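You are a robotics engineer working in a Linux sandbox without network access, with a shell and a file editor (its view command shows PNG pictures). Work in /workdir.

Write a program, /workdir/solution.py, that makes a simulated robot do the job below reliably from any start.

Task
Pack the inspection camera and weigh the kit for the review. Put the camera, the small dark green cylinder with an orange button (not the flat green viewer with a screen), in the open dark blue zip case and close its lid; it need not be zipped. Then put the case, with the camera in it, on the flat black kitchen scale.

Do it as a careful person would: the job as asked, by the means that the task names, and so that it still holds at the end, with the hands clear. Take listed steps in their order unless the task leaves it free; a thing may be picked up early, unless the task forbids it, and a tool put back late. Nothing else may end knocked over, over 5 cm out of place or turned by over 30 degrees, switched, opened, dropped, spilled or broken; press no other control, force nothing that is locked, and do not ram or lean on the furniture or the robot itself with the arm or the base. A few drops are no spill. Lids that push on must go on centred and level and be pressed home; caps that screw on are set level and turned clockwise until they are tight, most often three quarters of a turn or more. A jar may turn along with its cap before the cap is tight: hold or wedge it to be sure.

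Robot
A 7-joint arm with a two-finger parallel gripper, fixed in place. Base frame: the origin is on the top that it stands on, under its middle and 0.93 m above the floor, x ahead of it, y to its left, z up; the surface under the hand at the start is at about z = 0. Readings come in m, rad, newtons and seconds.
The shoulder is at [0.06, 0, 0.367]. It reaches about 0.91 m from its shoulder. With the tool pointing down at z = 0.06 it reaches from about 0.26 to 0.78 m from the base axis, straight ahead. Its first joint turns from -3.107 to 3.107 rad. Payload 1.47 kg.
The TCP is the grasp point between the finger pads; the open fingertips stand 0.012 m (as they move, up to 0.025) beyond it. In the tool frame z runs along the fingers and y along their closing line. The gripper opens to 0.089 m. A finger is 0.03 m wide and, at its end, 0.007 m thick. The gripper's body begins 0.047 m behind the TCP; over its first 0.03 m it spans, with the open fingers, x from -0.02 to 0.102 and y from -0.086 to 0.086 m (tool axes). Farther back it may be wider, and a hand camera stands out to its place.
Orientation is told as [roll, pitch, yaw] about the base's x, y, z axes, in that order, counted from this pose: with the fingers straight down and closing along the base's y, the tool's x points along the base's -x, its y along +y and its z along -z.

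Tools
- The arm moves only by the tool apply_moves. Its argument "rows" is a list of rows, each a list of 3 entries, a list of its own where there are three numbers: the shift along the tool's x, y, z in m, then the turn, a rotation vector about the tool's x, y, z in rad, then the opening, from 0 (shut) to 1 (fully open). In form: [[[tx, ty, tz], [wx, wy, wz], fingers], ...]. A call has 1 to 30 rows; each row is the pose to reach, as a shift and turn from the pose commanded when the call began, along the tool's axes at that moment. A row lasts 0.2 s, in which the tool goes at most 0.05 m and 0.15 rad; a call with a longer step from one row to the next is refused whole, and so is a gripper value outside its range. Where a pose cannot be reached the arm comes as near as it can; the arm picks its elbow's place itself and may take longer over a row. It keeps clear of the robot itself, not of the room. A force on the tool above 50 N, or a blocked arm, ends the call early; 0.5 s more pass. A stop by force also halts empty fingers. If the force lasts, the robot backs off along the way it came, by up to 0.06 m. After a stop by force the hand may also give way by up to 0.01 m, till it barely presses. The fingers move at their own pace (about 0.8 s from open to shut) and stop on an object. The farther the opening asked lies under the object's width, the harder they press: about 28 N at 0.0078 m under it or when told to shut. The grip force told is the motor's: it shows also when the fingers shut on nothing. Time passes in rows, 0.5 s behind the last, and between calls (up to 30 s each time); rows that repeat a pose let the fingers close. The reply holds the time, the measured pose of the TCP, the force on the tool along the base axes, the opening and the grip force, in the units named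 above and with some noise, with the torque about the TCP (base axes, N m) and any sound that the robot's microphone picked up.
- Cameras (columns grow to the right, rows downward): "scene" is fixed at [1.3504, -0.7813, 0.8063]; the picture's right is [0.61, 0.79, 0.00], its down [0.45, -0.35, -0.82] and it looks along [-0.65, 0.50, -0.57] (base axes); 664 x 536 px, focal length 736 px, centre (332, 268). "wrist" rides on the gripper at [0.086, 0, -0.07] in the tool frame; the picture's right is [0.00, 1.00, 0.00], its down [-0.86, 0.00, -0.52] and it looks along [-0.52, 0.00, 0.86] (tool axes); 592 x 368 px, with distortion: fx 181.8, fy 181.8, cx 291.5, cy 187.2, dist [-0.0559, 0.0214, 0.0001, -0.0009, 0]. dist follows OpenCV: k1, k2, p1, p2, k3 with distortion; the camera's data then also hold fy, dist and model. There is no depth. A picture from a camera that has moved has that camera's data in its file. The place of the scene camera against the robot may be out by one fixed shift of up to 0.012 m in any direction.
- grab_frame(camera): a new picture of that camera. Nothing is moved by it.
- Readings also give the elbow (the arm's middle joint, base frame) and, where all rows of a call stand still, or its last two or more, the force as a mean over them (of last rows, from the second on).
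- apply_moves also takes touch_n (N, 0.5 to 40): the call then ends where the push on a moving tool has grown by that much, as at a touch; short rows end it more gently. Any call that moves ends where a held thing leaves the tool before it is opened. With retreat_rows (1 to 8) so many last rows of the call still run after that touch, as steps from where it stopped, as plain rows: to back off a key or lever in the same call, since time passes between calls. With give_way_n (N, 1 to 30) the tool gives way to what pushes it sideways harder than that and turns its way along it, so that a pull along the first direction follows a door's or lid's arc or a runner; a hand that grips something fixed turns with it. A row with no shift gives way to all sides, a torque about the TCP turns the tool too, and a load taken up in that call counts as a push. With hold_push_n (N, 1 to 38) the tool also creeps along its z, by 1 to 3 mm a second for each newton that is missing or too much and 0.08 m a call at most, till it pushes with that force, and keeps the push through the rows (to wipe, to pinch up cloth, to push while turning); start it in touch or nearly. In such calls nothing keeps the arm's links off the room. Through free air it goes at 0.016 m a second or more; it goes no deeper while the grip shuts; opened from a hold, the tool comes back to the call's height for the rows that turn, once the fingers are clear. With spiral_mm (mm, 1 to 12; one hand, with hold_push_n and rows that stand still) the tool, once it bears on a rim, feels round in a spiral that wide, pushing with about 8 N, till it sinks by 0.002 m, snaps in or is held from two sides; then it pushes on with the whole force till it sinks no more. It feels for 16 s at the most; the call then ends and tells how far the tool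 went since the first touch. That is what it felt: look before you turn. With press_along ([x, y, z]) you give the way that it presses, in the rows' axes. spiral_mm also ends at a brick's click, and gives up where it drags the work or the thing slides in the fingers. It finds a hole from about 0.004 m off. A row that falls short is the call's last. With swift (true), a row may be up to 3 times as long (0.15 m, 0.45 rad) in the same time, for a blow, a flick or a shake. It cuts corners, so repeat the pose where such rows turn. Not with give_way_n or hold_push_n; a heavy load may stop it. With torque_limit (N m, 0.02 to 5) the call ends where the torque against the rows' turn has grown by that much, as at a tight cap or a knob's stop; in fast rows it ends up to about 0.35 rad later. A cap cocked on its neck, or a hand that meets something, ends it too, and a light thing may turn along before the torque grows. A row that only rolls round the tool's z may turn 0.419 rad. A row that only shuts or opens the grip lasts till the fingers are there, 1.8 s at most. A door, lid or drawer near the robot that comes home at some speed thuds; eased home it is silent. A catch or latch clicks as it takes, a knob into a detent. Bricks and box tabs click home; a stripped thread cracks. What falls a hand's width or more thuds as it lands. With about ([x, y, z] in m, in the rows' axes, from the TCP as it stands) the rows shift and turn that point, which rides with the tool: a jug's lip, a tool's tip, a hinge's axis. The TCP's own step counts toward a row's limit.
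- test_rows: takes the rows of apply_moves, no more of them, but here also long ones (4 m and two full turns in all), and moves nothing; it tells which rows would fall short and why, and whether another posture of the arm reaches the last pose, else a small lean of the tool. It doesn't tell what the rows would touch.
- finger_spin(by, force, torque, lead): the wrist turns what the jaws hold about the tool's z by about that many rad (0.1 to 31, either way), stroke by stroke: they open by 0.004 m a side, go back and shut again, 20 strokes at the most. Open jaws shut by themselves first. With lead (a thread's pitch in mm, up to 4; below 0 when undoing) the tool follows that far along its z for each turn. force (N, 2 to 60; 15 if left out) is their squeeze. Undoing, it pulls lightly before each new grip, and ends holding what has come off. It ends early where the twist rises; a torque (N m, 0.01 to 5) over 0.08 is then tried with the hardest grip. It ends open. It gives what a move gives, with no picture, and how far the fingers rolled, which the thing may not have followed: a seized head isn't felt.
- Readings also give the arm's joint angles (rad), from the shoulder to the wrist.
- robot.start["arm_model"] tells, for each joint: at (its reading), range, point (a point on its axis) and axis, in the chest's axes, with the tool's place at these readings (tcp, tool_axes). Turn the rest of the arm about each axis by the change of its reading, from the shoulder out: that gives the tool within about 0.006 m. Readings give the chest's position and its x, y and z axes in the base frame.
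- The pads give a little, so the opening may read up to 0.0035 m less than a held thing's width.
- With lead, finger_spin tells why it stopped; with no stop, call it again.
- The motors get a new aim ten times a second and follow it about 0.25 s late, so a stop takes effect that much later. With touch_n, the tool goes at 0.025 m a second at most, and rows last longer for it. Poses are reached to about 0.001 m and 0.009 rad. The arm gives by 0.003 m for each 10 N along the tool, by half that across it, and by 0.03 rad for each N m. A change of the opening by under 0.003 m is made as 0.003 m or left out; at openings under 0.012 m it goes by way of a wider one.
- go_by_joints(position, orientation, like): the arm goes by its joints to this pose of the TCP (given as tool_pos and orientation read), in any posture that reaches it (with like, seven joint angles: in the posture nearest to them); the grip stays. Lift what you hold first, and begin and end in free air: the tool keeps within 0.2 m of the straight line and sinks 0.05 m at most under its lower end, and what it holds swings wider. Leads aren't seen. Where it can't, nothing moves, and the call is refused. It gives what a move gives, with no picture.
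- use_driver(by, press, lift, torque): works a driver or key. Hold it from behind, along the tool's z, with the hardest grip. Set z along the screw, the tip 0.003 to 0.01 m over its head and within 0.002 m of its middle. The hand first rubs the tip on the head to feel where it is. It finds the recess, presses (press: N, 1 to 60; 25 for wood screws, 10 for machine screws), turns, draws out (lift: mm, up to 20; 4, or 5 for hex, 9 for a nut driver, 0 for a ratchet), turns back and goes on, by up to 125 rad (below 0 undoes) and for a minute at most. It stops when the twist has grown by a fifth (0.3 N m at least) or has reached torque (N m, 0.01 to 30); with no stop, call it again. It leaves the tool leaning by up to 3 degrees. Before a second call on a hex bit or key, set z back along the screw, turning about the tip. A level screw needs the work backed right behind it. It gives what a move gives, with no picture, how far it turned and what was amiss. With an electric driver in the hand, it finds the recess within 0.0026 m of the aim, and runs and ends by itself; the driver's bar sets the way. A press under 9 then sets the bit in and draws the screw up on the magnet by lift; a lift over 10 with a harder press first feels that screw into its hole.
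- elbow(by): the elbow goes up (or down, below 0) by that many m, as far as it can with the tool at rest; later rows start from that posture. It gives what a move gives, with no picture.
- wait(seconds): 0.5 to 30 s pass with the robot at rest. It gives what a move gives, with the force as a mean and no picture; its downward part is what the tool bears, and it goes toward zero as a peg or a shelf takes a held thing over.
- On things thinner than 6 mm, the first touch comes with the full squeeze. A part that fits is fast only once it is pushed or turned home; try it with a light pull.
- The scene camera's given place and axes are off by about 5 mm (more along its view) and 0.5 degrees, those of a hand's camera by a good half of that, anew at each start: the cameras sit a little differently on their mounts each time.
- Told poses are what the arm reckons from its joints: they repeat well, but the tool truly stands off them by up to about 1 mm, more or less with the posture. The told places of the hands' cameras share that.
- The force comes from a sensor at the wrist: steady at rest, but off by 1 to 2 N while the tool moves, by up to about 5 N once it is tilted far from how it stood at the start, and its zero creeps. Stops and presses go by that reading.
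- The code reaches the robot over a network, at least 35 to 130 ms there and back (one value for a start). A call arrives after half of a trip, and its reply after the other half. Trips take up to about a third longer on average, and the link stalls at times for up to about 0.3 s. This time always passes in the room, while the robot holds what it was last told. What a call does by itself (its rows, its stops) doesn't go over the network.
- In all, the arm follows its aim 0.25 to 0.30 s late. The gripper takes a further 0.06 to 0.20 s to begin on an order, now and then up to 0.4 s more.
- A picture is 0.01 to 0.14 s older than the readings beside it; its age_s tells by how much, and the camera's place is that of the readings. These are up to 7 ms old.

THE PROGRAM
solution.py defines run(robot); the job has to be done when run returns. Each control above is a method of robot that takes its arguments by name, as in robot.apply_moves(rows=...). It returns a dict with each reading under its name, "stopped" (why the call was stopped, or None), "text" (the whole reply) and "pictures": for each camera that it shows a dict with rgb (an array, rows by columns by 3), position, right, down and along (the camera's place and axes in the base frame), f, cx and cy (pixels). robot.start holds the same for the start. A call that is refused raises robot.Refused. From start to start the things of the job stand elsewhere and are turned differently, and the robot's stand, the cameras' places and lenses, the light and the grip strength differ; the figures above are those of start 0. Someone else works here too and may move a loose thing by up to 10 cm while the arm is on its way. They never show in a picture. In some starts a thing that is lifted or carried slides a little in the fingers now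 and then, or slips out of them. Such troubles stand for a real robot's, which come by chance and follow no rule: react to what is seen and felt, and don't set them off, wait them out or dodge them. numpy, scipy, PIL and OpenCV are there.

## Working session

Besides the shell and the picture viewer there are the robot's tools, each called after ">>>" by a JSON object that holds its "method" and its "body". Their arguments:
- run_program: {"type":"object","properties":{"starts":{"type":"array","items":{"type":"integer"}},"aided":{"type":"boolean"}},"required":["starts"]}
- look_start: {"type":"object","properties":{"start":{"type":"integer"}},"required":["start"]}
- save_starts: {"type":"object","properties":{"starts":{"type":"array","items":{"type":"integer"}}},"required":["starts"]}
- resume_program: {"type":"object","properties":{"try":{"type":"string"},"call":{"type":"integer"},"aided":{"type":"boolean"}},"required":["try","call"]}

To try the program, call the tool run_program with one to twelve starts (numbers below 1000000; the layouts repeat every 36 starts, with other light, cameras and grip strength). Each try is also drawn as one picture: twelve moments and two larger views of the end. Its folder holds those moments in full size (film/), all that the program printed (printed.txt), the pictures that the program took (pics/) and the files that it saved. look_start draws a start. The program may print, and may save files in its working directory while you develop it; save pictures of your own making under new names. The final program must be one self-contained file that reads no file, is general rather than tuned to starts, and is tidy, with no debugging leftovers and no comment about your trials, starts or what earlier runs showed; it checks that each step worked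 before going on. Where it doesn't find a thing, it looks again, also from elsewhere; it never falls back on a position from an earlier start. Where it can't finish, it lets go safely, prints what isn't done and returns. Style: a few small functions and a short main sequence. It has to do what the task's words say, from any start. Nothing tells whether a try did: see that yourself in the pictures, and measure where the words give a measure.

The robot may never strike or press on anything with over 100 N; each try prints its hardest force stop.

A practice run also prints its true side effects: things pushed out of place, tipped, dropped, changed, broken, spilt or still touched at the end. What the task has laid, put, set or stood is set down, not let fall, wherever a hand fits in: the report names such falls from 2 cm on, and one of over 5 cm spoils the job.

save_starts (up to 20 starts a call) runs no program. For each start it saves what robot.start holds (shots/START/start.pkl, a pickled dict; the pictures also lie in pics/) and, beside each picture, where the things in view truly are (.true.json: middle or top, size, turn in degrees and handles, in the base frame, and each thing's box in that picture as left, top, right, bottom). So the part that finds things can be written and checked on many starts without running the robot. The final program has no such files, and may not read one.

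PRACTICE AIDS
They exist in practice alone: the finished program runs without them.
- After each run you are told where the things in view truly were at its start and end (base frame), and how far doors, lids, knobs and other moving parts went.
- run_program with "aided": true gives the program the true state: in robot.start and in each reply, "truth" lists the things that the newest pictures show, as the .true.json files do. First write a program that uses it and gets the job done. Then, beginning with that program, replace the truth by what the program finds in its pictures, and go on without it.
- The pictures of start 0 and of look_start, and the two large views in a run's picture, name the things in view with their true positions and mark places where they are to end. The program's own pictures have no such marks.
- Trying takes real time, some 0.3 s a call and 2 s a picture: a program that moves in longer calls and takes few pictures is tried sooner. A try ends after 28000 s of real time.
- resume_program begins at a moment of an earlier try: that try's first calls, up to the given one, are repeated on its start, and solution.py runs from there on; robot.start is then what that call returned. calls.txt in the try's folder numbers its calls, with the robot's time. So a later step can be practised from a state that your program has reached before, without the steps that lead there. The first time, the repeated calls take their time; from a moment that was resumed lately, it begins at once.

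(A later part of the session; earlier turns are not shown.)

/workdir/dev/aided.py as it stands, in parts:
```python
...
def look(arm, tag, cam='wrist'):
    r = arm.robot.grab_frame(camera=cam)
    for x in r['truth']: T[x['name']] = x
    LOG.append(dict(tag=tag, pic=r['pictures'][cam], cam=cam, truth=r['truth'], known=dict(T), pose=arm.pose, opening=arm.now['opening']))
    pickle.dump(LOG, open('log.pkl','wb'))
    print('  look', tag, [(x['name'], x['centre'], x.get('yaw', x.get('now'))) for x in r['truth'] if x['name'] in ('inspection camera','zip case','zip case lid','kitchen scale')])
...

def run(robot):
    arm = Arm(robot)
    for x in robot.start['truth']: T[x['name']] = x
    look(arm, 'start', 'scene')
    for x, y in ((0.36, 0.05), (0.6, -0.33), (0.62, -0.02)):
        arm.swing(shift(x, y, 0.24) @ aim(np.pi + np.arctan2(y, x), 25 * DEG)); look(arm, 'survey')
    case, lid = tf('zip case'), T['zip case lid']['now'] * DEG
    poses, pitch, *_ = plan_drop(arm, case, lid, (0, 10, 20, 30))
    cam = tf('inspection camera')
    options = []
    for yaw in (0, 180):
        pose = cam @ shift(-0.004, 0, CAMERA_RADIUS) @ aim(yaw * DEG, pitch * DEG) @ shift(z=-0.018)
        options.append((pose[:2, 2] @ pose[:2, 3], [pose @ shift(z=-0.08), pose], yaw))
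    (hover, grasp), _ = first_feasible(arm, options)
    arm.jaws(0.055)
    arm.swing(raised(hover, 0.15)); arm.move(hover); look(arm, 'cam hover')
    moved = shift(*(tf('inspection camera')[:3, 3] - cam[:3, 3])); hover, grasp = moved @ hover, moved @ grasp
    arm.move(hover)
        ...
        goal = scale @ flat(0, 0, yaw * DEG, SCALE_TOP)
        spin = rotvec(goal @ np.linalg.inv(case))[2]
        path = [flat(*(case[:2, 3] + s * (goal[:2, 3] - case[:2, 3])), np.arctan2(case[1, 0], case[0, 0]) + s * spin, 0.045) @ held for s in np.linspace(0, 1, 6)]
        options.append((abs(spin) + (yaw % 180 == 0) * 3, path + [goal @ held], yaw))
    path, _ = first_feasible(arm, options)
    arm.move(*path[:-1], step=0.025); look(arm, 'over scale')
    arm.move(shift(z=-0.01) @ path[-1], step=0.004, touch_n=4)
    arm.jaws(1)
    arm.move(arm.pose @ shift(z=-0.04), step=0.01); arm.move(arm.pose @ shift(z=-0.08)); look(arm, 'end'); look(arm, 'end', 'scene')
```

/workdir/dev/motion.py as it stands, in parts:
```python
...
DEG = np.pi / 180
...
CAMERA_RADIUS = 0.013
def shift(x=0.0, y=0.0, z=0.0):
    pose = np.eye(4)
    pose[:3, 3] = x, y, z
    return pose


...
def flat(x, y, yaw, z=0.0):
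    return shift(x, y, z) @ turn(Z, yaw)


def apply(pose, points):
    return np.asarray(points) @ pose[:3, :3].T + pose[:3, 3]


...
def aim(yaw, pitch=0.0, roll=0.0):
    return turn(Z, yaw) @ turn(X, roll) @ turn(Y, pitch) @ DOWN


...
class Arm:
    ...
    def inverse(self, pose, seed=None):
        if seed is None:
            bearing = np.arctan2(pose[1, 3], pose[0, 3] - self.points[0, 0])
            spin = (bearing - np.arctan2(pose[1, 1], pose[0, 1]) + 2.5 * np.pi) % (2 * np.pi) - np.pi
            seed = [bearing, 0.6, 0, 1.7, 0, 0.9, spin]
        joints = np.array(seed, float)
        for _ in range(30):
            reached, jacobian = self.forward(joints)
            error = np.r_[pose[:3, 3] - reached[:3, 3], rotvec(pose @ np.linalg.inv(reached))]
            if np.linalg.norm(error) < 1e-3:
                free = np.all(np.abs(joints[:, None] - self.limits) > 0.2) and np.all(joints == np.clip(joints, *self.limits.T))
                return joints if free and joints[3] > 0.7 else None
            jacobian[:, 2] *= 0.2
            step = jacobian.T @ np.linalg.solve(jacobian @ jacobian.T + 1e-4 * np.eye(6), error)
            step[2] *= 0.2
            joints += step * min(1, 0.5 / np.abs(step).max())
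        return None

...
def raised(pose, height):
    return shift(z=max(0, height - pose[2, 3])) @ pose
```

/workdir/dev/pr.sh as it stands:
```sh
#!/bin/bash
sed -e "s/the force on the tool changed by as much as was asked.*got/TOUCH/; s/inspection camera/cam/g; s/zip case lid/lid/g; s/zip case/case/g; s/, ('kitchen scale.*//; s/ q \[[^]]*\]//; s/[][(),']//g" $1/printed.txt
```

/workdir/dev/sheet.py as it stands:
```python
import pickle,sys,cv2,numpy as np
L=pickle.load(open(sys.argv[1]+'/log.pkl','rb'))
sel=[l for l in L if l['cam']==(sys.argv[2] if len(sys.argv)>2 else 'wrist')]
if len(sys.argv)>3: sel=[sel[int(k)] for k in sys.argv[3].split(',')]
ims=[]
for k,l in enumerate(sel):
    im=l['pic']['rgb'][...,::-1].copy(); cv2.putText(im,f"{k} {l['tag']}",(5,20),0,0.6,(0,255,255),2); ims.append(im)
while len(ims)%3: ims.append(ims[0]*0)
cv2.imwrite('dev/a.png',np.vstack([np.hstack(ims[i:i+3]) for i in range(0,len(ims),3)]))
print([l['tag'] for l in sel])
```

```bash
cd /workdir; python3 - <<'E'
s=open('dev/aided.py').read()
s=s.replace("for x, y in ((0.36, 0.05), (0.6, -0.33), (0.62, -0.02)):","for x, y, w in ((0.47, 0.08, 0.5), (0.6, -0.33, np.pi), (0.62, -0.02, np.pi)):").replace("aim(np.pi + np.arctan2(y, x), 25 * DEG)","aim(w + np.arctan2(y, x), 25 * DEG)")
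s=s.replace("    look(arm, 'end'); look","    look(arm, 'end'); look")
s=s.replace("def run(robot):","def main(robot):")+'''
def run(robot):
    import io, contextlib, traceback
    buf = io.StringIO()
    with contextlib.redirect_stdout(buf):
        try: main(robot)
        except Exception: print(traceback.format_exc())
    open('full.txt', 'w').write(buf.getvalue())
    print(buf.getvalue()[-200:])
'''
open('dev/aided.py','w').write(s)
E
sed -i 's#\$1/printed.txt#$1/full.txt#' dev/pr.sh
cat dev/motion.py dev/aided.py > solution.py
python3 - <<'E'
import sys,pickle; sys.path.insert(0,'/workdir')
from solution import *
class R: pass
r=R(); r.start=pickle.load(open('/workdir/shots/3/start.pkl','rb'))
a=Arm(r)
for x, y, w in ((0.47, 0.08, 0.5), (0.6, -0.33, np.pi), (0.62, -0.02, np.pi)): print(a.inverse(shift(x, y, 0.24) @ aim(w + np.arctan2(y, x), 25 * DEG)))
for x,y in ((0.395,0.058),(0.325,0.129)):
  for pitch in (0,10,20,30):
    for yaw in (0,180):
        pose = flat(x,y,-37*DEG) @ shift(-0.004, 0, CAMERA_RADIUS) @ aim(yaw * DEG, pitch * DEG) @ shift(z=-0.018)
        print(pitch,yaw,[None if q is None else q.round(2).tolist() for q in [a.inverse(pose),a.inverse(raised(pose@shift(z=-.08),0.2))]])
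E
```

```text
[ 0.28685331  0.24862149 -0.00700006  1.96750384 -0.16363164  1.33594359
  2.82418358]
[-0.55242292  0.39688706  0.00243926  1.95300537  0.05486368  0.35636211
 -0.09453274]
[-3.60509620e-02  1.94219709e-01  2.01015984e-04  2.25108373e+00
  5.68459643e-03  2.60016733e-01 -8.58058380e-03]
0 0 [[0.18, 0.41, -0.0, 2.68, 0.0, 0.06, -2.32], [0.18, -0.22, -0.0, 2.69, 0.0, 0.68, -2.32]]
0 180 [[0.18, 0.41, -0.0, 2.68, 0.0, 0.06, 0.83], [0.18, -0.23, -0.0, 2.69, 0.0, 0.68, 0.83]]
10 0 [[0.14, 0.43, 0.02, 2.56, 0.4, 0.3, -2.73], [0.08, -0.1, 0.0, 2.53, 0.16, 0.84, -2.52]]
10 180 [[0.25, 0.45, -0.2, 2.57, -1.49, 0.03, 2.21], [0.28, -0.33, -0.0, 2.81, -0.26, 0.57, 1.13]]
20 0 [[0.07, 0.48, 0.02, 2.43, 0.44, 0.54, -2.83], [-0.01, 0.05, 0.01, 2.36, 0.24, 1.03, -2.65]]
20 180 [[0.32, 0.43, -0.14, 2.55, -1.94, 0.21, 2.77], [0.37, -0.4, -0.01, 2.89, -0.61, 0.54, 1.52]]
30 0 [None, [-0.09, 0.21, 0.01, 2.17, 0.29, 1.23, -2.73]]
30 180 [None, [0.51, -0.43, -0.01, 2.93, -0.92, 0.62, 1.91]]
0 0 [[0.46, 0.36, -0.0, 2.82, 0.0, -0.04, -2.03], [0.46, -0.39, -0.0, 2.83, 0.0, 0.7, -2.03]]
0 180 [[0.46, 0.36, -0.0, 2.82, 0.0, -0.04, 1.11], [0.46, -0.39, -0.0, 2.83, 0.0, 0.7, 1.11]]
10 0 [[0.45, 0.37, 0.05, 2.7, 0.76, 0.2, -2.76], [0.33, -0.28, 0.0, 2.72, 0.2, 0.81, -2.31]]
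10 180 [[0.49, 0.39, -0.15, 2.66, -1.6, 0.09, 2.6], [0.61, -0.46, -0.0, 2.9, -0.27, 0.67, 1.46]]
20 0 [[0.33, 0.4, 0.03, 2.61, 0.74, 0.43, -2.85], [0.2, -0.15, 0.01, 2.59, 0.32, 0.96, -2.51]]
20 180 [None, [0.77, -0.48, -0.01, 2.92, -0.55, 0.72, 1.83]]
30 0 [None, [0.09, 0.0, 0.01, 2.44, 0.38, 1.13, -2.64]]
30 180 [None, [0.96, -0.43, -0.01, 2.9, -0.74, 0.84, 2.16]]
```

```bash
cd /workdir; sed -i 's/plan_drop(arm, case, lid, (0, 10, 20, 30))/plan_drop(arm, case, lid, (0, 10, 20))/; ' dev/aided.py; sed -i 's/self.limits) > 0.2)/self.limits) > 0.15)/' dev/motion.py; cat dev/motion.py dev/aided.py > solution.py
```

```text
(no output)
```

>>> {"method": "run_program", "body": {"starts": [0,21,33], "aided": true}}

```text
start 0: the program ran to its end; ended at 87 s after 58 calls; force stops 0; side effects: none; picture: runs/006_start0/film.png
truly, at the start (base frame, m): inspection camera middle [0.395, 0.058, 0.013], turned -37.0 degrees; zip case middle [0.77, -0.068, 0.01], turned -40.0 degrees; zip case lid middle [0.713, -0.021, 0.052], turned to 115.0 degrees (shut 0.0, open 178.0); kitchen scale middle [0.649, -0.428, 0.009], turned 28.0 degrees; cradle plug middle [0.474, -0.219, 0.011], turned 135.0 degrees; power bank middle [0.527, -0.272, 0.011], turned 135.0 degrees; cradle lead middle [0.483, -0.146, 0.003]; charging cradle middle [0.58, -0.177, 0.014], turned -45.0 degrees; viewer still button middle [0.315, -0.061, 0.019], slid to -0.0 (shut 0.0, open 0.002); viewer power button middle [0.335, -0.041, 0.019], slid to -0.0 (shut 0.0, open 0.002); white charging lead middle [0.565, -0.456, 0.015]; quick start card middle [0.516, -0.474, 0.0], turned -45.0 degrees; small white plug middle [0.517, -0.486, 0.004], turned -5.0 degrees; camera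 viewer middle [0.29, -0.014, 0.009], turned -50.0 degrees; lid pocket cord middle [0.687, -0.059, 0.054]; big white plug middle [0.53, -0.495, 0.004], turned -45.0 degrees
truly, at the end (base frame, m): zip case middle [0.649, -0.427, 0.029], turned -62.0 degrees; zip case lid middle [0.649, -0.427, 0.053], turned to 0.1 degrees (shut 0.0, open 178.0); kitchen scale middle [0.649, -0.428, 0.009], turned 28.0 degrees; case zip middle [0.623, -0.496, 0.038], slid to 0.0 (shut 0.104, open 0.0); white charging lead middle [0.561, -0.459, 0.013]; big white plug middle [0.525, -0.498, 0.005], turned -137.0 degrees; small white plug middle [0.512, -0.49, 0.004], turned -134.0 degrees; quick start card middle [0.514, -0.476, 0.0], turned -46.0 degrees; kitchen scale tare button middle [0.724, -0.465, 0.019], slid to -0.0 (shut 0.0, open 0.002); power bank middle [0.527, -0.272, 0.011], turned 135.0 degrees; recorder power button middle [0.803, -0.531, 0.039], slid to -0.0 (shut 0.0, open 0.002); record button middle [0.831, -0.559, 0.039], slid to -0.0 (shut 0.0, open 0.002); camera box dust flap middle [0.845, -0.34, 0.092], turned to 88.8 degrees (shut 0.0, open 140.0); camera box end flap middle [0.843, -0.365, 0.048], turned to 90.0 degrees (shut 0.0, open 160.0); camera box inner flap middle [0.826, -0.327, 0.047], turned to 93.0 degrees (shut 0.0, open 150.0); cradle plug middle [0.474, -0.219, 0.011], turned 135.0 degrees
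truly, parts that move: zip case lid turns from 0 (shut) to 178 (open) degrees: 115 at the start, -0 to 115 on the way, 0.1 at the end; viewer still button slides from 0 (shut) to 2 (open) mm: -0 at the start, -0 to -0 on the way, -0 at the end; viewer power button slides from 0 (shut) to 2 (open) mm: -0 at the start, -0 to -0 on the way, -0 at the end; camera light button slides from 0 (shut) to 2 (open) mm: -0 at the start, -0 to -0 on the way, -0 at the end; camera power button slides from 0 (shut) to 2 (open) mm: -0 at the start, -0 to -0 on the way, -0 at the end; stick tip section slides from 0 (shut) to 218 (open) mm: 0 at the start, 0 to 0 on the way, 0 at the end; camera box dust flap turns from 0 (shut) to 140 (open) degrees: 88.8 at the start, 88.8 to 88.8 on the way, 88.8 at the end; kitchen scale tare button slides from 0 (shut) to 2 (open) mm: -0 at the start, -0 to -0 on the way, -0 at the end
kitchen scale', [0.649, -0.428, 0.009], 28.0)]
  look end [('zip case', [0.649, -0.427, 0.029], -62.0), ('zip case lid', [0.649, -0.427, 0.053], 0.1), ('kitchen scale', [0.649, -0.428, 0.009], 28.0)]

start 21: the program ran to its end; ended at 90 s after 58 calls; force stops 0; side effects: none; picture: runs/006_start21/film.png
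truly, at the start (base frame, m): inspection camera middle [0.36, 0.093, 0.013], turned -37.0 degrees; zip case middle [0.728, -0.043, 0.01], turned 137.0 degrees; zip case lid middle [0.781, -0.093, 0.052], turned to 115.0 degrees (shut 0.0, open 178.0); kitchen scale middle [0.649, -0.436, 0.009], turned 128.0 degrees; power bank middle [0.492, -0.237, 0.011], turned 135.0 degrees; cradle plug middle [0.438, -0.183, 0.011], turned 135.0 degrees; charging cradle middle [0.544, -0.141, 0.014], turned -45.0 degrees; cradle lead middle [0.448, -0.11, 0.003]; white charging lead middle [0.529, -0.417, 0.002]; quick start card middle [0.481, -0.438, 0.0], turned -45.0 degrees; small white plug middle [0.481, -0.451, 0.004], turned -153.0 degrees; kitchen scale tare button middle [0.673, -0.355, 0.019], slid to -0.0 (shut 0.0, open 0.002); big white plug middle [0.494, -0.459, 0.004], turned -131.0 degrees; viewer still button middle [0.279, -0.026, 0.019], slid to -0.0 (shut 0.0, open 0.002); viewer power button middle [0.3, -0.006, 0.019], slid to -0.0 (shut 0.0, open 0.002); camera box dust flap middle [0.81, -0.304, 0.092], turned to 88.8 degrees (shut 0.0, open 140.0)
truly, at the end (base frame, m): zip case middle [0.65, -0.436, 0.028], turned 38.0 degrees; zip case lid middle [0.65, -0.436, 0.051], turned to 0.0 degrees (shut 0.0, open 178.0); kitchen scale middle [0.649, -0.436, 0.009], turned 128.0 degrees; kitchen scale tare button middle [0.673, -0.355, 0.019], slid to -0.0 (shut 0.0, open 0.002); case zip middle [0.722, -0.45, 0.036], slid to 0.0 (shut 0.104, open 0.0); white charging lead middle [0.529, -0.417, 0.002]; big white plug middle [0.494, -0.459, 0.004], turned -131.0 degrees; recorder power button middle [0.768, -0.496, 0.039], slid to -0.0 (shut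 0.0, open 0.002); quick start card middle [0.481, -0.438, 0.0], turned -45.0 degrees; small white plug middle [0.481, -0.451, 0.004], turned -153.0 degrees; camera box dust flap middle [0.81, -0.304, 0.092], turned to 88.8 degrees (shut 0.0, open 140.0); camera box end flap middle [0.807, -0.329, 0.048], turned to 90.0 degrees (shut 0.0, open 160.0); camera box inner flap middle [0.79, -0.291, 0.047], turned to 93.0 degrees (shut 0.0, open 150.0); record button middle [0.796, -0.524, 0.039], slid to -0.0 (shut 0.0, open 0.002); power bank middle [0.492, -0.237, 0.011], turned 135.0 degrees; audio recorder middle [0.831, -0.519, 0.019], turned -45.0 degrees
truly, parts that move: zip case lid turns from 0 (shut) to 178 (open) degrees: 115 at the start, -0 to 115 on the way, 0 at the end; kitchen scale tare button slides from 0 (shut) to 2 (open) mm: -0 at the start, -0 to -0 on the way, -0 at the end; viewer still button slides from 0 (shut) to 2 (open) mm: -0 at the start, -0 to -0 on the way, -0 at the end; viewer power button slides from 0 (shut) to 2 (open) mm: -0 at the start, -0 to -0 on the way, -0 at the end; camera box dust flap turns from 0 (shut) to 140 (open) degrees: 88.8 at the start, 88.8 to 88.8 on the way, 88.8 at the end; camera light button slides from 0 (shut) to 2 (open) mm: -0 at the start, -0 to -0 on the way, -0 at the end; camera power button slides from 0 (shut) to 2 (open) mm: -0 at the start, -0 to -0 on the way, -0 at the end; stick tip section slides from 0 (shut) to 218 (open) mm: 0 at the start, 0 to 0 on the way, 0 at the end
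'kitchen scale', [0.649, -0.436, 0.009], 128.0)]
  look end [('zip case', [0.65, -0.436, 0.028], 38.0), ('zip case lid', [0.65, -0.436, 0.051], 0.0), ('kitchen scale', [0.649, -0.436, 0.009], 128.0)]

start 33: the program ran to its end; ended at 95 s after 58 calls; force stops 0; side effects: warranty card was pushed out of place; picture: runs/006_start33/film.png
truly, at the start (base frame, m): inspection camera middle [0.325, 0.129, 0.013], turned -37.0 degrees; zip case middle [0.747, 0.114, 0.01], turned -142.0 degrees; zip case lid middle [0.805, 0.158, 0.053], turned to 115.1 degrees (shut 0.0, open 178.0); kitchen scale middle [0.59, -0.372, 0.009], turned -133.0 degrees; telescopic stick middle [0.518, 0.251, 0.01], turned 147.0 degrees; stick first section middle [0.513, 0.259, 0.01], slid to 0.0 (shut 0.0, open 0.218); stick second section middle [0.51, 0.262, 0.01], slid to 0.0 (shut 0.0, open 0.218); stick tip section middle [0.494, 0.286, 0.01], slid to 0.0 (shut 0.0, open 0.218); wrist cord middle [0.554, 0.087, 0.002]; camera light button middle [0.325, 0.129, 0.026], slid to -0.0 (shut 0.0, open 0.002); case zip middle [0.675, 0.127, 0.018], slid to 0.0 (shut 0.104, open 0.0); microphone middle [0.831, 0.179, 0.324], turned to 0.0 degrees (shut 0.0, open 25.0); lid pocket cord middle [0.773, 0.192, 0.054]; foam windscreen middle [0.837, 0.226, 0.37], turned -63.0 degrees; lid pocket cord middle [0.781, 0.182, 0.054]; lid pocket cord middle [0.789, 0.172, 0.054]
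truly, at the end (base frame, m): inspection camera middle [0.72, 0.016, 0.017], turned -99.0 degrees; zip case middle [0.714, -0.005, 0.01], turned -100.0 degrees; zip case lid middle [0.729, 0.079, 0.007], turned to 177.8 degrees (shut 0.0, open 178.0); kitchen scale middle [0.59, -0.372, 0.009], turned -133.0 degrees; kitchen scale tare button middle [0.506, -0.36, 0.019], slid to -0.0 (shut 0.0, open 0.002); white charging lead middle [0.491, -0.379, 0.003]; big white plug middle [0.459, -0.424, 0.004], turned -112.0 degrees; small white plug middle [0.446, -0.416, 0.004], turned -142.0 degrees; quick start card middle [0.446, -0.403, 0.0], turned -45.0 degrees; recorder power button middle [0.733, -0.461, 0.039], slid to -0.0 (shut 0.0, open 0.002); record button middle [0.76, -0.488, 0.039], slid to -0.0 (shut 0.0, open 0.002); camera box dust flap middle [0.774, -0.269, 0.092], turned to 88.8 degrees (shut 0.0, open 140.0); camera box end flap middle [0.772, -0.294, 0.048], turned to 90.0 degrees (shut 0.0, open 160.0); power bank middle [0.456, -0.201, 0.011], turned 135.0 degrees; camera box inner flap middle [0.755, -0.256, 0.047], turned to 93.0 degrees (shut 0.0, open 150.0); stop button middle [0.786, -0.514, 0.039], slid to -0.0 (shut 0.0, open 0.002)
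truly, parts that move: zip case lid turns from 0 (shut) to 178 (open) degrees: 115.1 at the start, 109.7 to 177.8 on the way, 177.8 at the end; stick first section slides from 0 (shut) to 218 (open) mm: 0 at the start, 0 to 0 on the way, 0 at the end; stick second section slides from 0 (shut) to 218 (open) mm: 0 at the start, 0 to 0 on the way, 0 at the end; stick tip section slides from 0 (shut) to 218 (open) mm: 0 at the start, 0 to 0 on the way, 0 at the end; camera light button slides from 0 (shut) to 2 (open) mm: -0 at the start, -0 to -0 on the way, -0 at the end; case zip slides from 104 (shut) to 0 (open) mm: 0 at the start, 0 to 0 on the way, -0 at the end; microphone turns from 0 (shut) to 25 (open) degrees: 0 at the start, 0 to 0 on the way, 0 at the end; viewer power button slides from 0 (shut) to 2 (open) mm: -0 at the start, -0 to -0 on the way, -0 at the end
end [('inspection camera', [0.72, 0.016, 0.017], -99.0), ('zip case', [0.714, -0.005, 0.01], -100.0), ('zip case lid', [0.729, 0.079, 0.007], 177.8), ('kitchen scale', [0.59, -0.372, 0.009], -133.0)]
```

```bash
cd /workdir; dev/pr.sh runs/006_start33 | sed -n 8,58p | cut -c1-150; python3 dev/sheet.py runs/006_start33 wrist 2,3,5,6,7,8
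```

```text
plan 4.359 10.0 -90.0 -10.0 0.0 0.019
plan -0.031 0
14.3 jaws err 0. 0. 0. 0.6196 -0.02 0.2399 F 0.0 -0.3 0.0 M 0.04 -0.01 0.03 open 0.0548 0.1  
17.8 swing err  0.2  0.2 -0.3 0.3356 0.1214 0.1497 F 0.1 0.0 0.1 M 0.0 0.01 0.0 open 0.0548 0.1  
18.8 move err -0.4 -0.2 -0.1 0.335 0.121 0.1094 F -0.2 -0.1 -0.3 M 0.01 -0.02 0.01 open 0.0548 0.1  
  look cam hover cam 0.325 0.129 0.013 -37.0 case 0.747 0.114 0.01 -142.0 lid 0.805 0.158 0.053 115.1
19.8 move err 0.7 0.  0.2 0.3361 0.1212 0.1097 F -0.1 0.0 0.0 M 0.0 -0.01 0.0 open 0.0548 0.2  
23.6 move err -0.6 -0.3 -0.1 0.3237 0.1292 0.0306 F -0.2 -0.1 0.2 M 0.0 -0.01 0.0 open 0.0548 0.0  
24.9 jaws err 0. 0. 0. 0.3242 0.1297 0.0305 F 0.0 -0.1 0.2 M 0.01 -0.01 0.0 open 0.0259 23.6  
26.1 move err -0.5 -0.8  0.6 0.3349 0.1204 0.1101 F -0.1 0.0 -0.7 M -0.01 -0.02 -0.01 open 0.0259 23.6  
  look cam held cam 0.336 0.12 0.092 -125.0 case 0.747 0.114 0.01 -142.0 lid 0.805 0.158 0.053 115.1
27.5 move err -0.7  0.2  0.  0.3342 0.1206 0.2 F -0.1 -0.2 0.0 M 0.02 -0.02 -0.01 open 0.0259 24.1  
32.3 swing err  0.1  0.1 -0.2 0.6123 0.098 0.1998 F -0.1 -0.3 -0.7 M 0.04 -0.03 0.02 open 0.0259 24.8  
34.1 move err -0.1 -0.3 -0.1 0.7209 0.1149 0.1129 F 0.0 -0.1 -0.2 M 0.01 0.0 0.01 open 0.0259 23.7  
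  look drop hover cam 0.723 0.117 0.096 -141.0 case 0.747 0.114 0.01 -142.0 lid 0.805 0.158 0.053 115.1
plan 4.359 10.0 -90.0 -10.0 0.0 0.019
35.0 move err -0.3 -0.3  0.1 0.7207 0.1149 0.1131 F -0.1 -0.2 -0.3 M 0.04 -0.01 0.01 open 0.0259 23.8  
39.3 move err -1.6 -0.   7.1 0.7387 0.1127 0.0346 F -0.2 -0.3 0.6 M -0.01 0.01 0.0 open 0.0259 23.9 stopped in row 3: TOUCH 
40.3 jaws err 0. 0. 0. 0.7387 0.1129 0.0345 F 0.2 0.1 -0.1 M 0.03 -0.01 0.01 open 0.04 0.2  
41.7 move err 0.2 0.1 0.2 0.7212 0.1153 0.1132 F 0.0 0.0 -0.1 M 0.0 0.0 0.01 open 0.04 0.0  
43.2 jaws err 0. 0. 0. 0.7213 0.1153 0.113 F -0.2 -0.4 -0.3 M 0.05 -0.04 0.02 open 0.0888 0.0  
  look dropped cam 0.74 0.115 0.016 127.0 case 0.745 0.112 0.01 -142.0 lid 0.803 0.157 0.052 115.3
  look dropped cam 0.74 0.115 0.016 127.0 case 0.745 0.112 0.01 -142.0 lid 0.803 0.157 0.052 115.3
plan 13.845 30.0 20.0 45.0 0.04 0.121 0.072
45.7 jaws err 0. 0. 0. 0.7213 0.1153 0.1129 F 0.0 -0.5 -0.3 M 0.07 -0.01 0.02 open 0.0 19.2  
47.5 move err -0.5  1.2  0.1 0.6117 0.0991 0.2001 F 0.1 -0.2 0.1 M 0.02 0.01 0.01 open 0.0 20.0  
49.7 swing err  0.2 -0.1  0.4 0.5963 0.1705 0.2004 F 0.0 0.2 0.4 M 0.01 0.04 0.01 open 0.0 19.7  
52.0 move err -0.3 -0.6 -0.5 0.8252 0.2356 0.1259 F 0.2 -0.2 0.3 M 0.03 0.04 0.03 open 0.0 19.6  
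  look shut hover cam 0.74 0.115 0.016 127.0 case 0.745 0.112 0.01 -142.0 lid 0.803 0.157 0.052 115.3
59.1 move err 0.4 0.5 0.2 0.7529 0.1797 0.1108 F 0.7 0.3 1.8 M 0.02 0.01 0.04 open 0.0 19.3  
  look shutting cam 0.72 0.082 0.016 130.0 case 0.725 0.079 0.01 -128.0 lid 0.768 0.134 0.055 109.7
62.8 move err -1.2  0.3 -0.8 0.7033 0.142 0.0776 F 0.2 0.4 0.5 M 0.0 0.07 0.01 open 0.0 19.3  
67.0 move err  0.3 -0.2 -0.  0.7002 0.1379 0.0531 F 0.3 -0.3 0.2 M 0.04 0.06 0.04 open 0.0 19.7  
68.9 move err  0.3  0.2 -1.1 0.7005 0.1381 0.112 F -0.3 -0.4 0.1 M 0.05 -0.04 0.04 open 0.0 19.7  
71.4 jaws err 0. 0. 0. 0.7001 0.1377 0.1136 F -0.1 -0.2 0.0 M 0.03 0.0 0.03 open 0.0888 0.0  
  look shut cam 0.707 0.018 0.016 169.0 case 0.713 0.018 0.01 -100.0 lid 0.725 0.092 0.051 117.6
plan 2.0 20 -90 0
73.0 move err -0.8  0.3 -0.2 0.6075 0.12 0.1998 F 0.1 -0.2 0.4 M 0.03 0.03 0.04 open 0.0888 0.1  
75.0 swing err -0.5 -0.2 -0.3 0.6191 0.0214 0.1997 F -0.2 -0.1 0.3 M 0.02 -0.02 0.02 open 0.0888 0.0  
76.7 move err 0.3 0.4 0.4 0.681 0.0241 0.0997 F -0.2 -0.1 0.0 M 0.02 -0.04 0.02 open 0.0888 0.1  
  look grip hover cam 0.707 0.018 0.016 169.0 case 0.713 0.018 0.01 -100.0 lid 0.725 0.092 0.051 117.6
plan 2.0 20 -90 0
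77.6 move err  0.9 -0.4  1.7 0.6944 0.021 0.0653 F 0.2 0.2 0.9 M -0.01 0.03 0.0 open 0.0888 0.0  
  look grip near cam 0.707 0.018 0.016 169.0 case 0.713 0.018 0.01 -100.0 lid 0.725 0.092 0.051 117.6
80.1 move err -5.8  1.  15.8 0.7018 0.02 0.04 F 0.5 -0.9 1.0 M 0.04 0.01 -0.02 open 0.0888 0.0 stopped in row 9: TOUCH 
  look grip at cam 0.708 0.018 0.017 80.0 case 0.714 0.018 0.011 -100.0 lid 0.727 0.094 0.049 117.7
82.0 jaws err 0. 0. 0. 0.7051 0.0208 0.0478 F 0.8 -0.8 9.6 M 0.08 -0.01 -0.01 open 0.0278 23.5  
83.2 move err -3.1 -0.6 -7.9 0.702 0.0202 0.0849 F 0.3 0.0 0.1 M -0.01 0.03 0.01 open 0.0 19.3 stopped in row 3: the held thing left the tool; the com
  look lifted cam 0.72 0.016 0.017 -99.0 case 0.714 -0.005 0.01 -100.0 lid 0.729 0.079 0.007 177.8
plan 0.995 90
88.1 move err -0.9  0.7 -0.6 0.5824 -0.3764 0.0922 F -0.1 -0.2 -0.1 M 0.05 0.01 0.03 open 0.0 19.0  
['survey', 'cam hover', 'drop hover', 'dropped', 'shut hover', 'shut']
```

View /workdir/runs/006_start33/film.png

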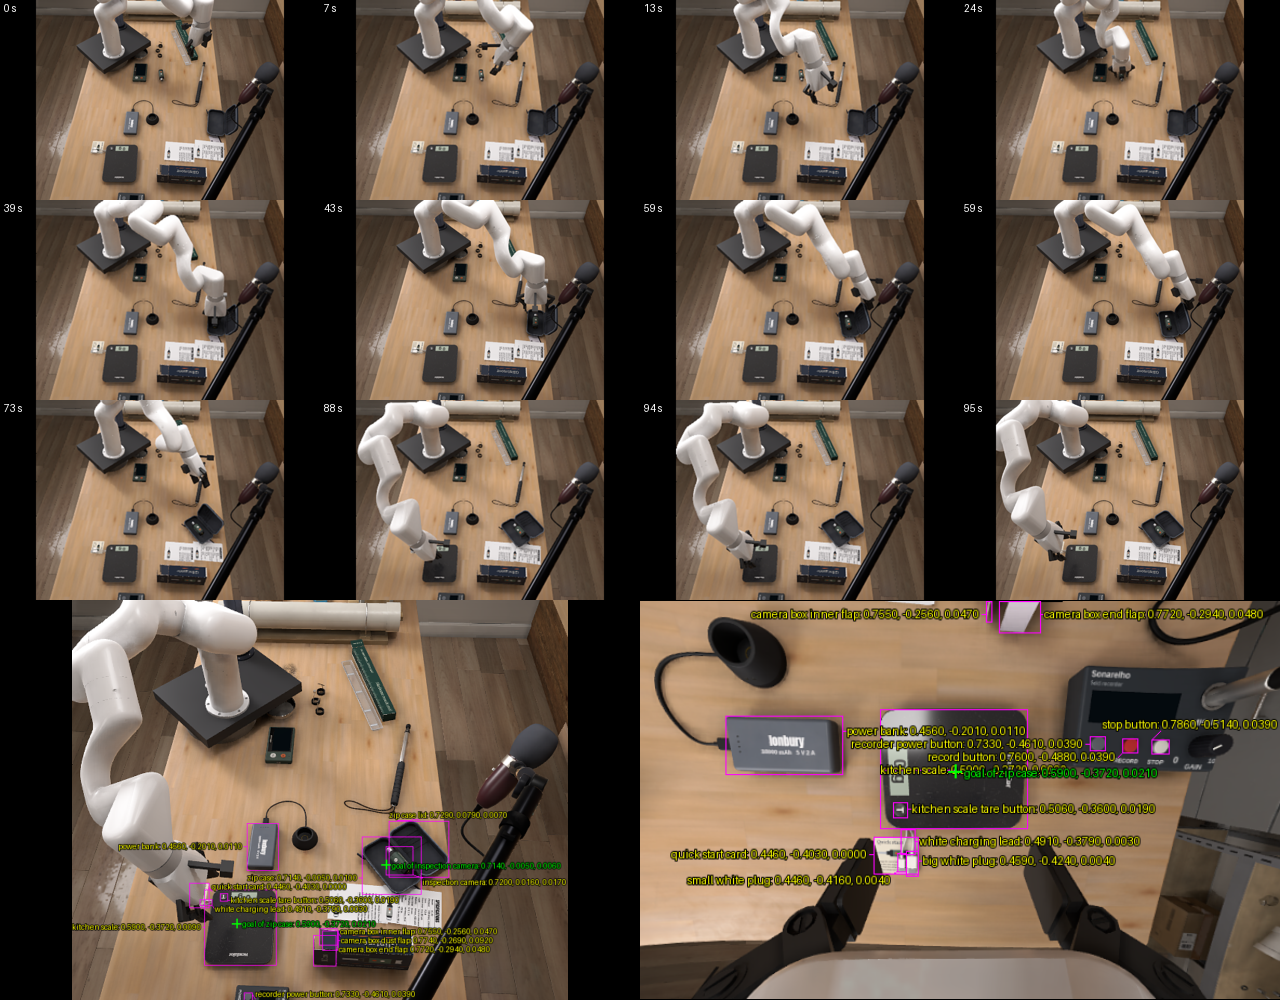

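```bash
cd /workdir; for s in 0 21; do dev/pr.sh runs/006_start$s | sed -n '/look dropped/,/look shut cam\|look shut case/p' | cut -c1-150; done; python3 dev/sheet.py runs/006_start0 wrist 2,7,10,11,12,14
```

```text
  look dropped cam 0.76 -0.084 0.016 161.0 case 0.77 -0.068 0.01 -40.0 lid 0.713 -0.021 0.052 115.0
  look dropped cam 0.76 -0.084 0.016 161.0 case 0.77 -0.068 0.01 -40.0 lid 0.713 -0.021 0.052 115.0
plan 4.475 0.0 20.0 315.0 0.04 0.14 0.016
38.9 jaws err 0. 0. 0. 0.7423 -0.1052 0.11 F 0.4 -0.8 0.2 M 0.09 0.07 0.03 open 0.0 21.1  
41.3 move err  1.4 -0.3  0.4 0.6153 -0.0873 0.2004 F 0.1 -1.1 0.0 M 0.15 0.03 0.03 open 0.0 21.0  
43.8 swing err  0.4 -0.2 -0.3 0.6199 -0.0246 0.1997 F 0.2 -0.8 0.1 M 0.1 0.03 0.02 open 0.0 20.5  
45.0 move err -0.6 -0.1  0.1 0.6433 -0.0254 0.1428 F 0.5 -0.9 0.2 M 0.11 0.07 0.05 open 0.0 20.8  
  look shut hover cam 0.76 -0.084 0.016 161.0 case 0.77 -0.068 0.01 -40.0 lid 0.713 -0.021 0.052 115.0
51.0 move err  0.6 -0.2  0.6 0.6983 -0.0707 0.1128 F 0.3 -0.8 0.2 M 0.09 0.06 0.03 open 0.0 20.6  
  look shutting cam 0.761 -0.084 0.016 -55.0 case 0.77 -0.068 0.01 -39.0 lid 0.738 -0.042 0.064 70.2
54.6 move err  0.4 -0.2  0.2 0.7414 -0.107 0.0798 F 0.6 -1.0 0.8 M 0.1 0.06 0.04 open 0.0 20.7  
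57.7 move err -0.5 -0.1 10.6 0.7446 -0.1103 0.0664 F 0.4 -0.7 1.3 M 0.09 0.02 0.03 open 0.0 20.7 stopped in row 13: TOUCH heard: thud
58.9 move err -0.1  0.8 -0.7 0.7445 -0.1095 0.1257 F 0.2 -1.2 0.3 M 0.16 0.04 0.03 open 0.0 20.7  
60.8 jaws err 0. 0. 0. 0.7445 -0.1099 0.1256 F 0.1 -1.0 0.3 M 0.13 0.03 0.03 open 0.0888 0.0  
  look shut cam 0.761 -0.084 0.016 -41.0 case 0.77 -0.068 0.01 -39.0 lid 0.77 -0.068 0.033 0.0
  look dropped cam 0.716 -0.051 0.016 -58.0 case 0.728 -0.043 0.01 137.0 lid 0.781 -0.093 0.052 115.0
  look dropped cam 0.716 -0.051 0.016 -58.0 case 0.728 -0.043 0.01 137.0 lid 0.781 -0.093 0.052 115.0
plan 9.567 0.0 40.0 0.0 0.0 0.102 0.062
39.4 jaws err 0. 0. 0. 0.7173 -0.0495 0.1157 F 0.2 -0.3 0.4 M 0.04 0.03 0.0 open 0.0 22.6  
41.0 move err  0.5 -0.2  0.8 0.619 -0.0429 0.2008 F 0.5 0.0 0.2 M -0.02 0.07 0.01 open 0.0 22.7  
44.9 swing err -0.1  0.5  0.  0.6108 -0.1054 0.2 F 0.0 0.2 0.1 M -0.04 0.02 -0.01 open 0.0 23.1  
47.1 move err  0.3 -0.1  1.5 0.8097 -0.1405 0.139 F 0.7 0.2 0.2 M -0.04 0.08 0.03 open 0.0 22.6  
  look shut hover cam 0.716 -0.051 0.016 -58.0 case 0.728 -0.043 0.01 137.0 lid 0.781 -0.093 0.052 115.0
53.3 move err -0.  -0.2 -0.3 0.7574 -0.0921 0.108 F 0.5 -0.2 -0.1 M 0.03 0.06 0.06 open 0.0 23.2  
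  look shutting cam 0.716 -0.051 0.016 166.0 case 0.728 -0.043 0.01 137.0 lid 0.758 -0.072 0.064 70.9
56.9 move err  0.1 -0.3 -0.1 0.7155 -0.053 0.0759 F 0.1 0.1 0.3 M -0.02 0.03 0.02 open 0.0 23.0  
60.6 move err 0.3 0.2 9.7 0.7118 -0.0488 0.0605 F 0.3 -0.2 1.4 M 0.04 0.04 0.05 open 0.0 23.3 stopped in row 15: TOUCH 
61.6 move err -1.  -0.4 -0.5 0.7108 -0.0492 0.12 F 0.3 0.0 -0.4 M 0.02 0.03 0.03 open 0.0 23.5  
63.5 jaws err 0. 0. 0. 0.7117 -0.0489 0.1205 F 0.3 0.0 -0.1 M 0.0 0.03 0.02 open 0.0887 0.1  
  look shut cam 0.716 -0.051 0.016 134.0 case 0.728 -0.043 0.01 137.0 lid 0.728 -0.043 0.033 0.0
['survey', 'shut hover', 'grip near', 'grip at', 'lifted', 'end']
```

View /workdir/dev/a.png

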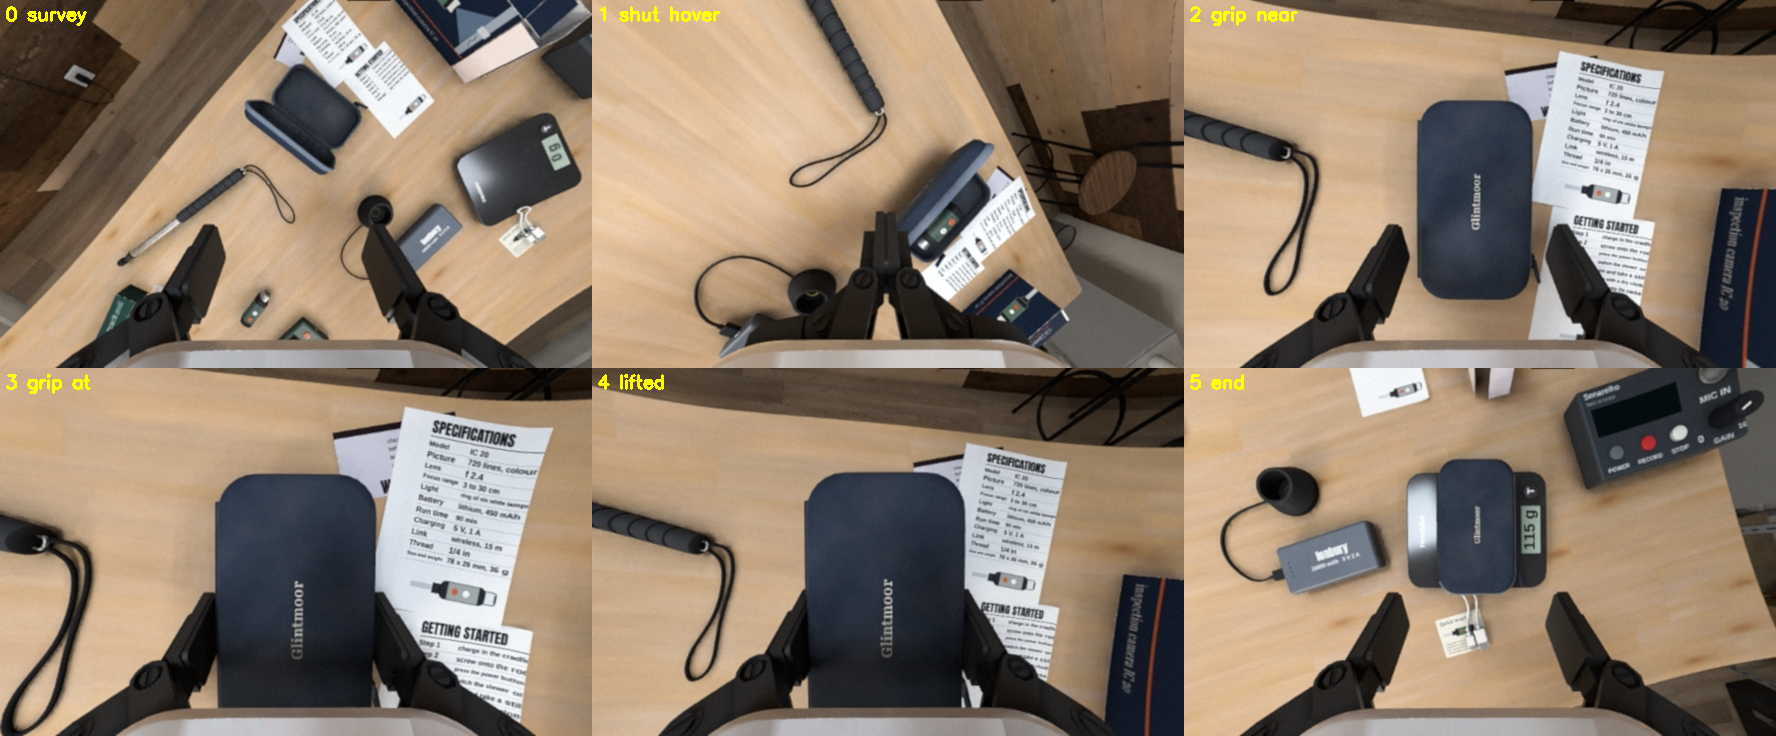

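```bash
cd /workdir; cat > dev/fing.py <<'E'
import sys,pickle; sys.path.insert(0,'/workdir/dev')
from motion import *
def proj(p,P):
    d=np.asarray(P)-p['position']; z=d@p['along']; x=d@p['right']/z; y=d@p['down']/z
    k1,k2,p1,p2,k3=p['dist']; r=x*x+y*y; g=1+r*(k1+r*(k2+r*k3))
    return p['cx']+p['f']*(x*g+2*p1*x*y+p2*(r+2*x*x)), p['cy']+p['fy']*(y*g+p1*(r+2*y*y)+2*p2*x*y)
out=[]
for i in range(36):
    s=pickle.load(open(f'shots/{i}/start.pkl','rb')); p=s['pictures']['wrist']
    class R: start=s
    a=Arm(R); T=a.pose
    y,z=np.meshgrid(np.arange(-0.07,0.0701,0.00025),np.arange(0.025,-0.04,-0.00025))
    u,v=proj(p,apply(T,np.stack([0*y+0.015,y,z],-1)))
    im=cv2.remap(p['rgb'][...,::-1],u.astype('f4'),v.astype('f4'),cv2.INTER_CUBIC)
    for k in (-0.0444,0.0444,-0.0514,0.0514): im[:,int(round((k+0.07)/0.00025))]=(0,255,0)
    im[int((0.025-0.012)/0.00025)]=(0,255,0)
    out.append(im)
    if i<12: print(i,apply(np.linalg.inv(T),p['position']).round(4),(T[:3,:3].T@p['along']).round(3),p['f'],p['cx'],p['cy'])
cv2.imwrite('dev/a.png',np.vstack([np.hstack(out[r*3:r*3+3]) for r in range(3)]))
E
python3 dev/fing.py
```

```text
0 [ 0.0862  0.0001 -0.0706] [-0.516 -0.001  0.856] 181.8 291.5 187.2
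1 [ 0.0861  0.     -0.0704] [-0.516  0.002  0.857] 181.8 291.5 187.2
2 [ 0.0863 -0.0002 -0.0702] [-0.517 -0.001  0.856] 181.8 291.5 187.2
3 [ 0.0863 -0.0001 -0.0701] [-0.516 -0.002  0.857] 181.8 291.5 187.2
4 [ 0.0866 -0.0002 -0.0708] [-0.518 -0.001  0.856] 181.8 291.5 187.2
5 [ 0.0867 -0.0001 -0.0708] [-0.517 -0.001  0.856] 181.8 291.5 187.2
6 [ 0.0863  0.0001 -0.0706] [-0.517 -0.001  0.856] 181.8 291.5 187.2
7 [ 0.0867  0.     -0.0705] [-0.517  0.     0.856] 181.8 291.5 187.2
8 [ 0.0862 -0.0002 -0.0705] [-0.516  0.001  0.857] 181.8 291.5 187.2
9 [ 0.0862 -0.0005 -0.0705] [-0.516  0.002  0.856] 181.8 291.5 187.2
10 [ 0.0865 -0.0002 -0.0705] [-0.516  0.001  0.856] 181.8 291.5 187.2
11 [ 0.0861  0.0004 -0.0705] [-0.519  0.001  0.855] 181.8 291.5 187.2
```

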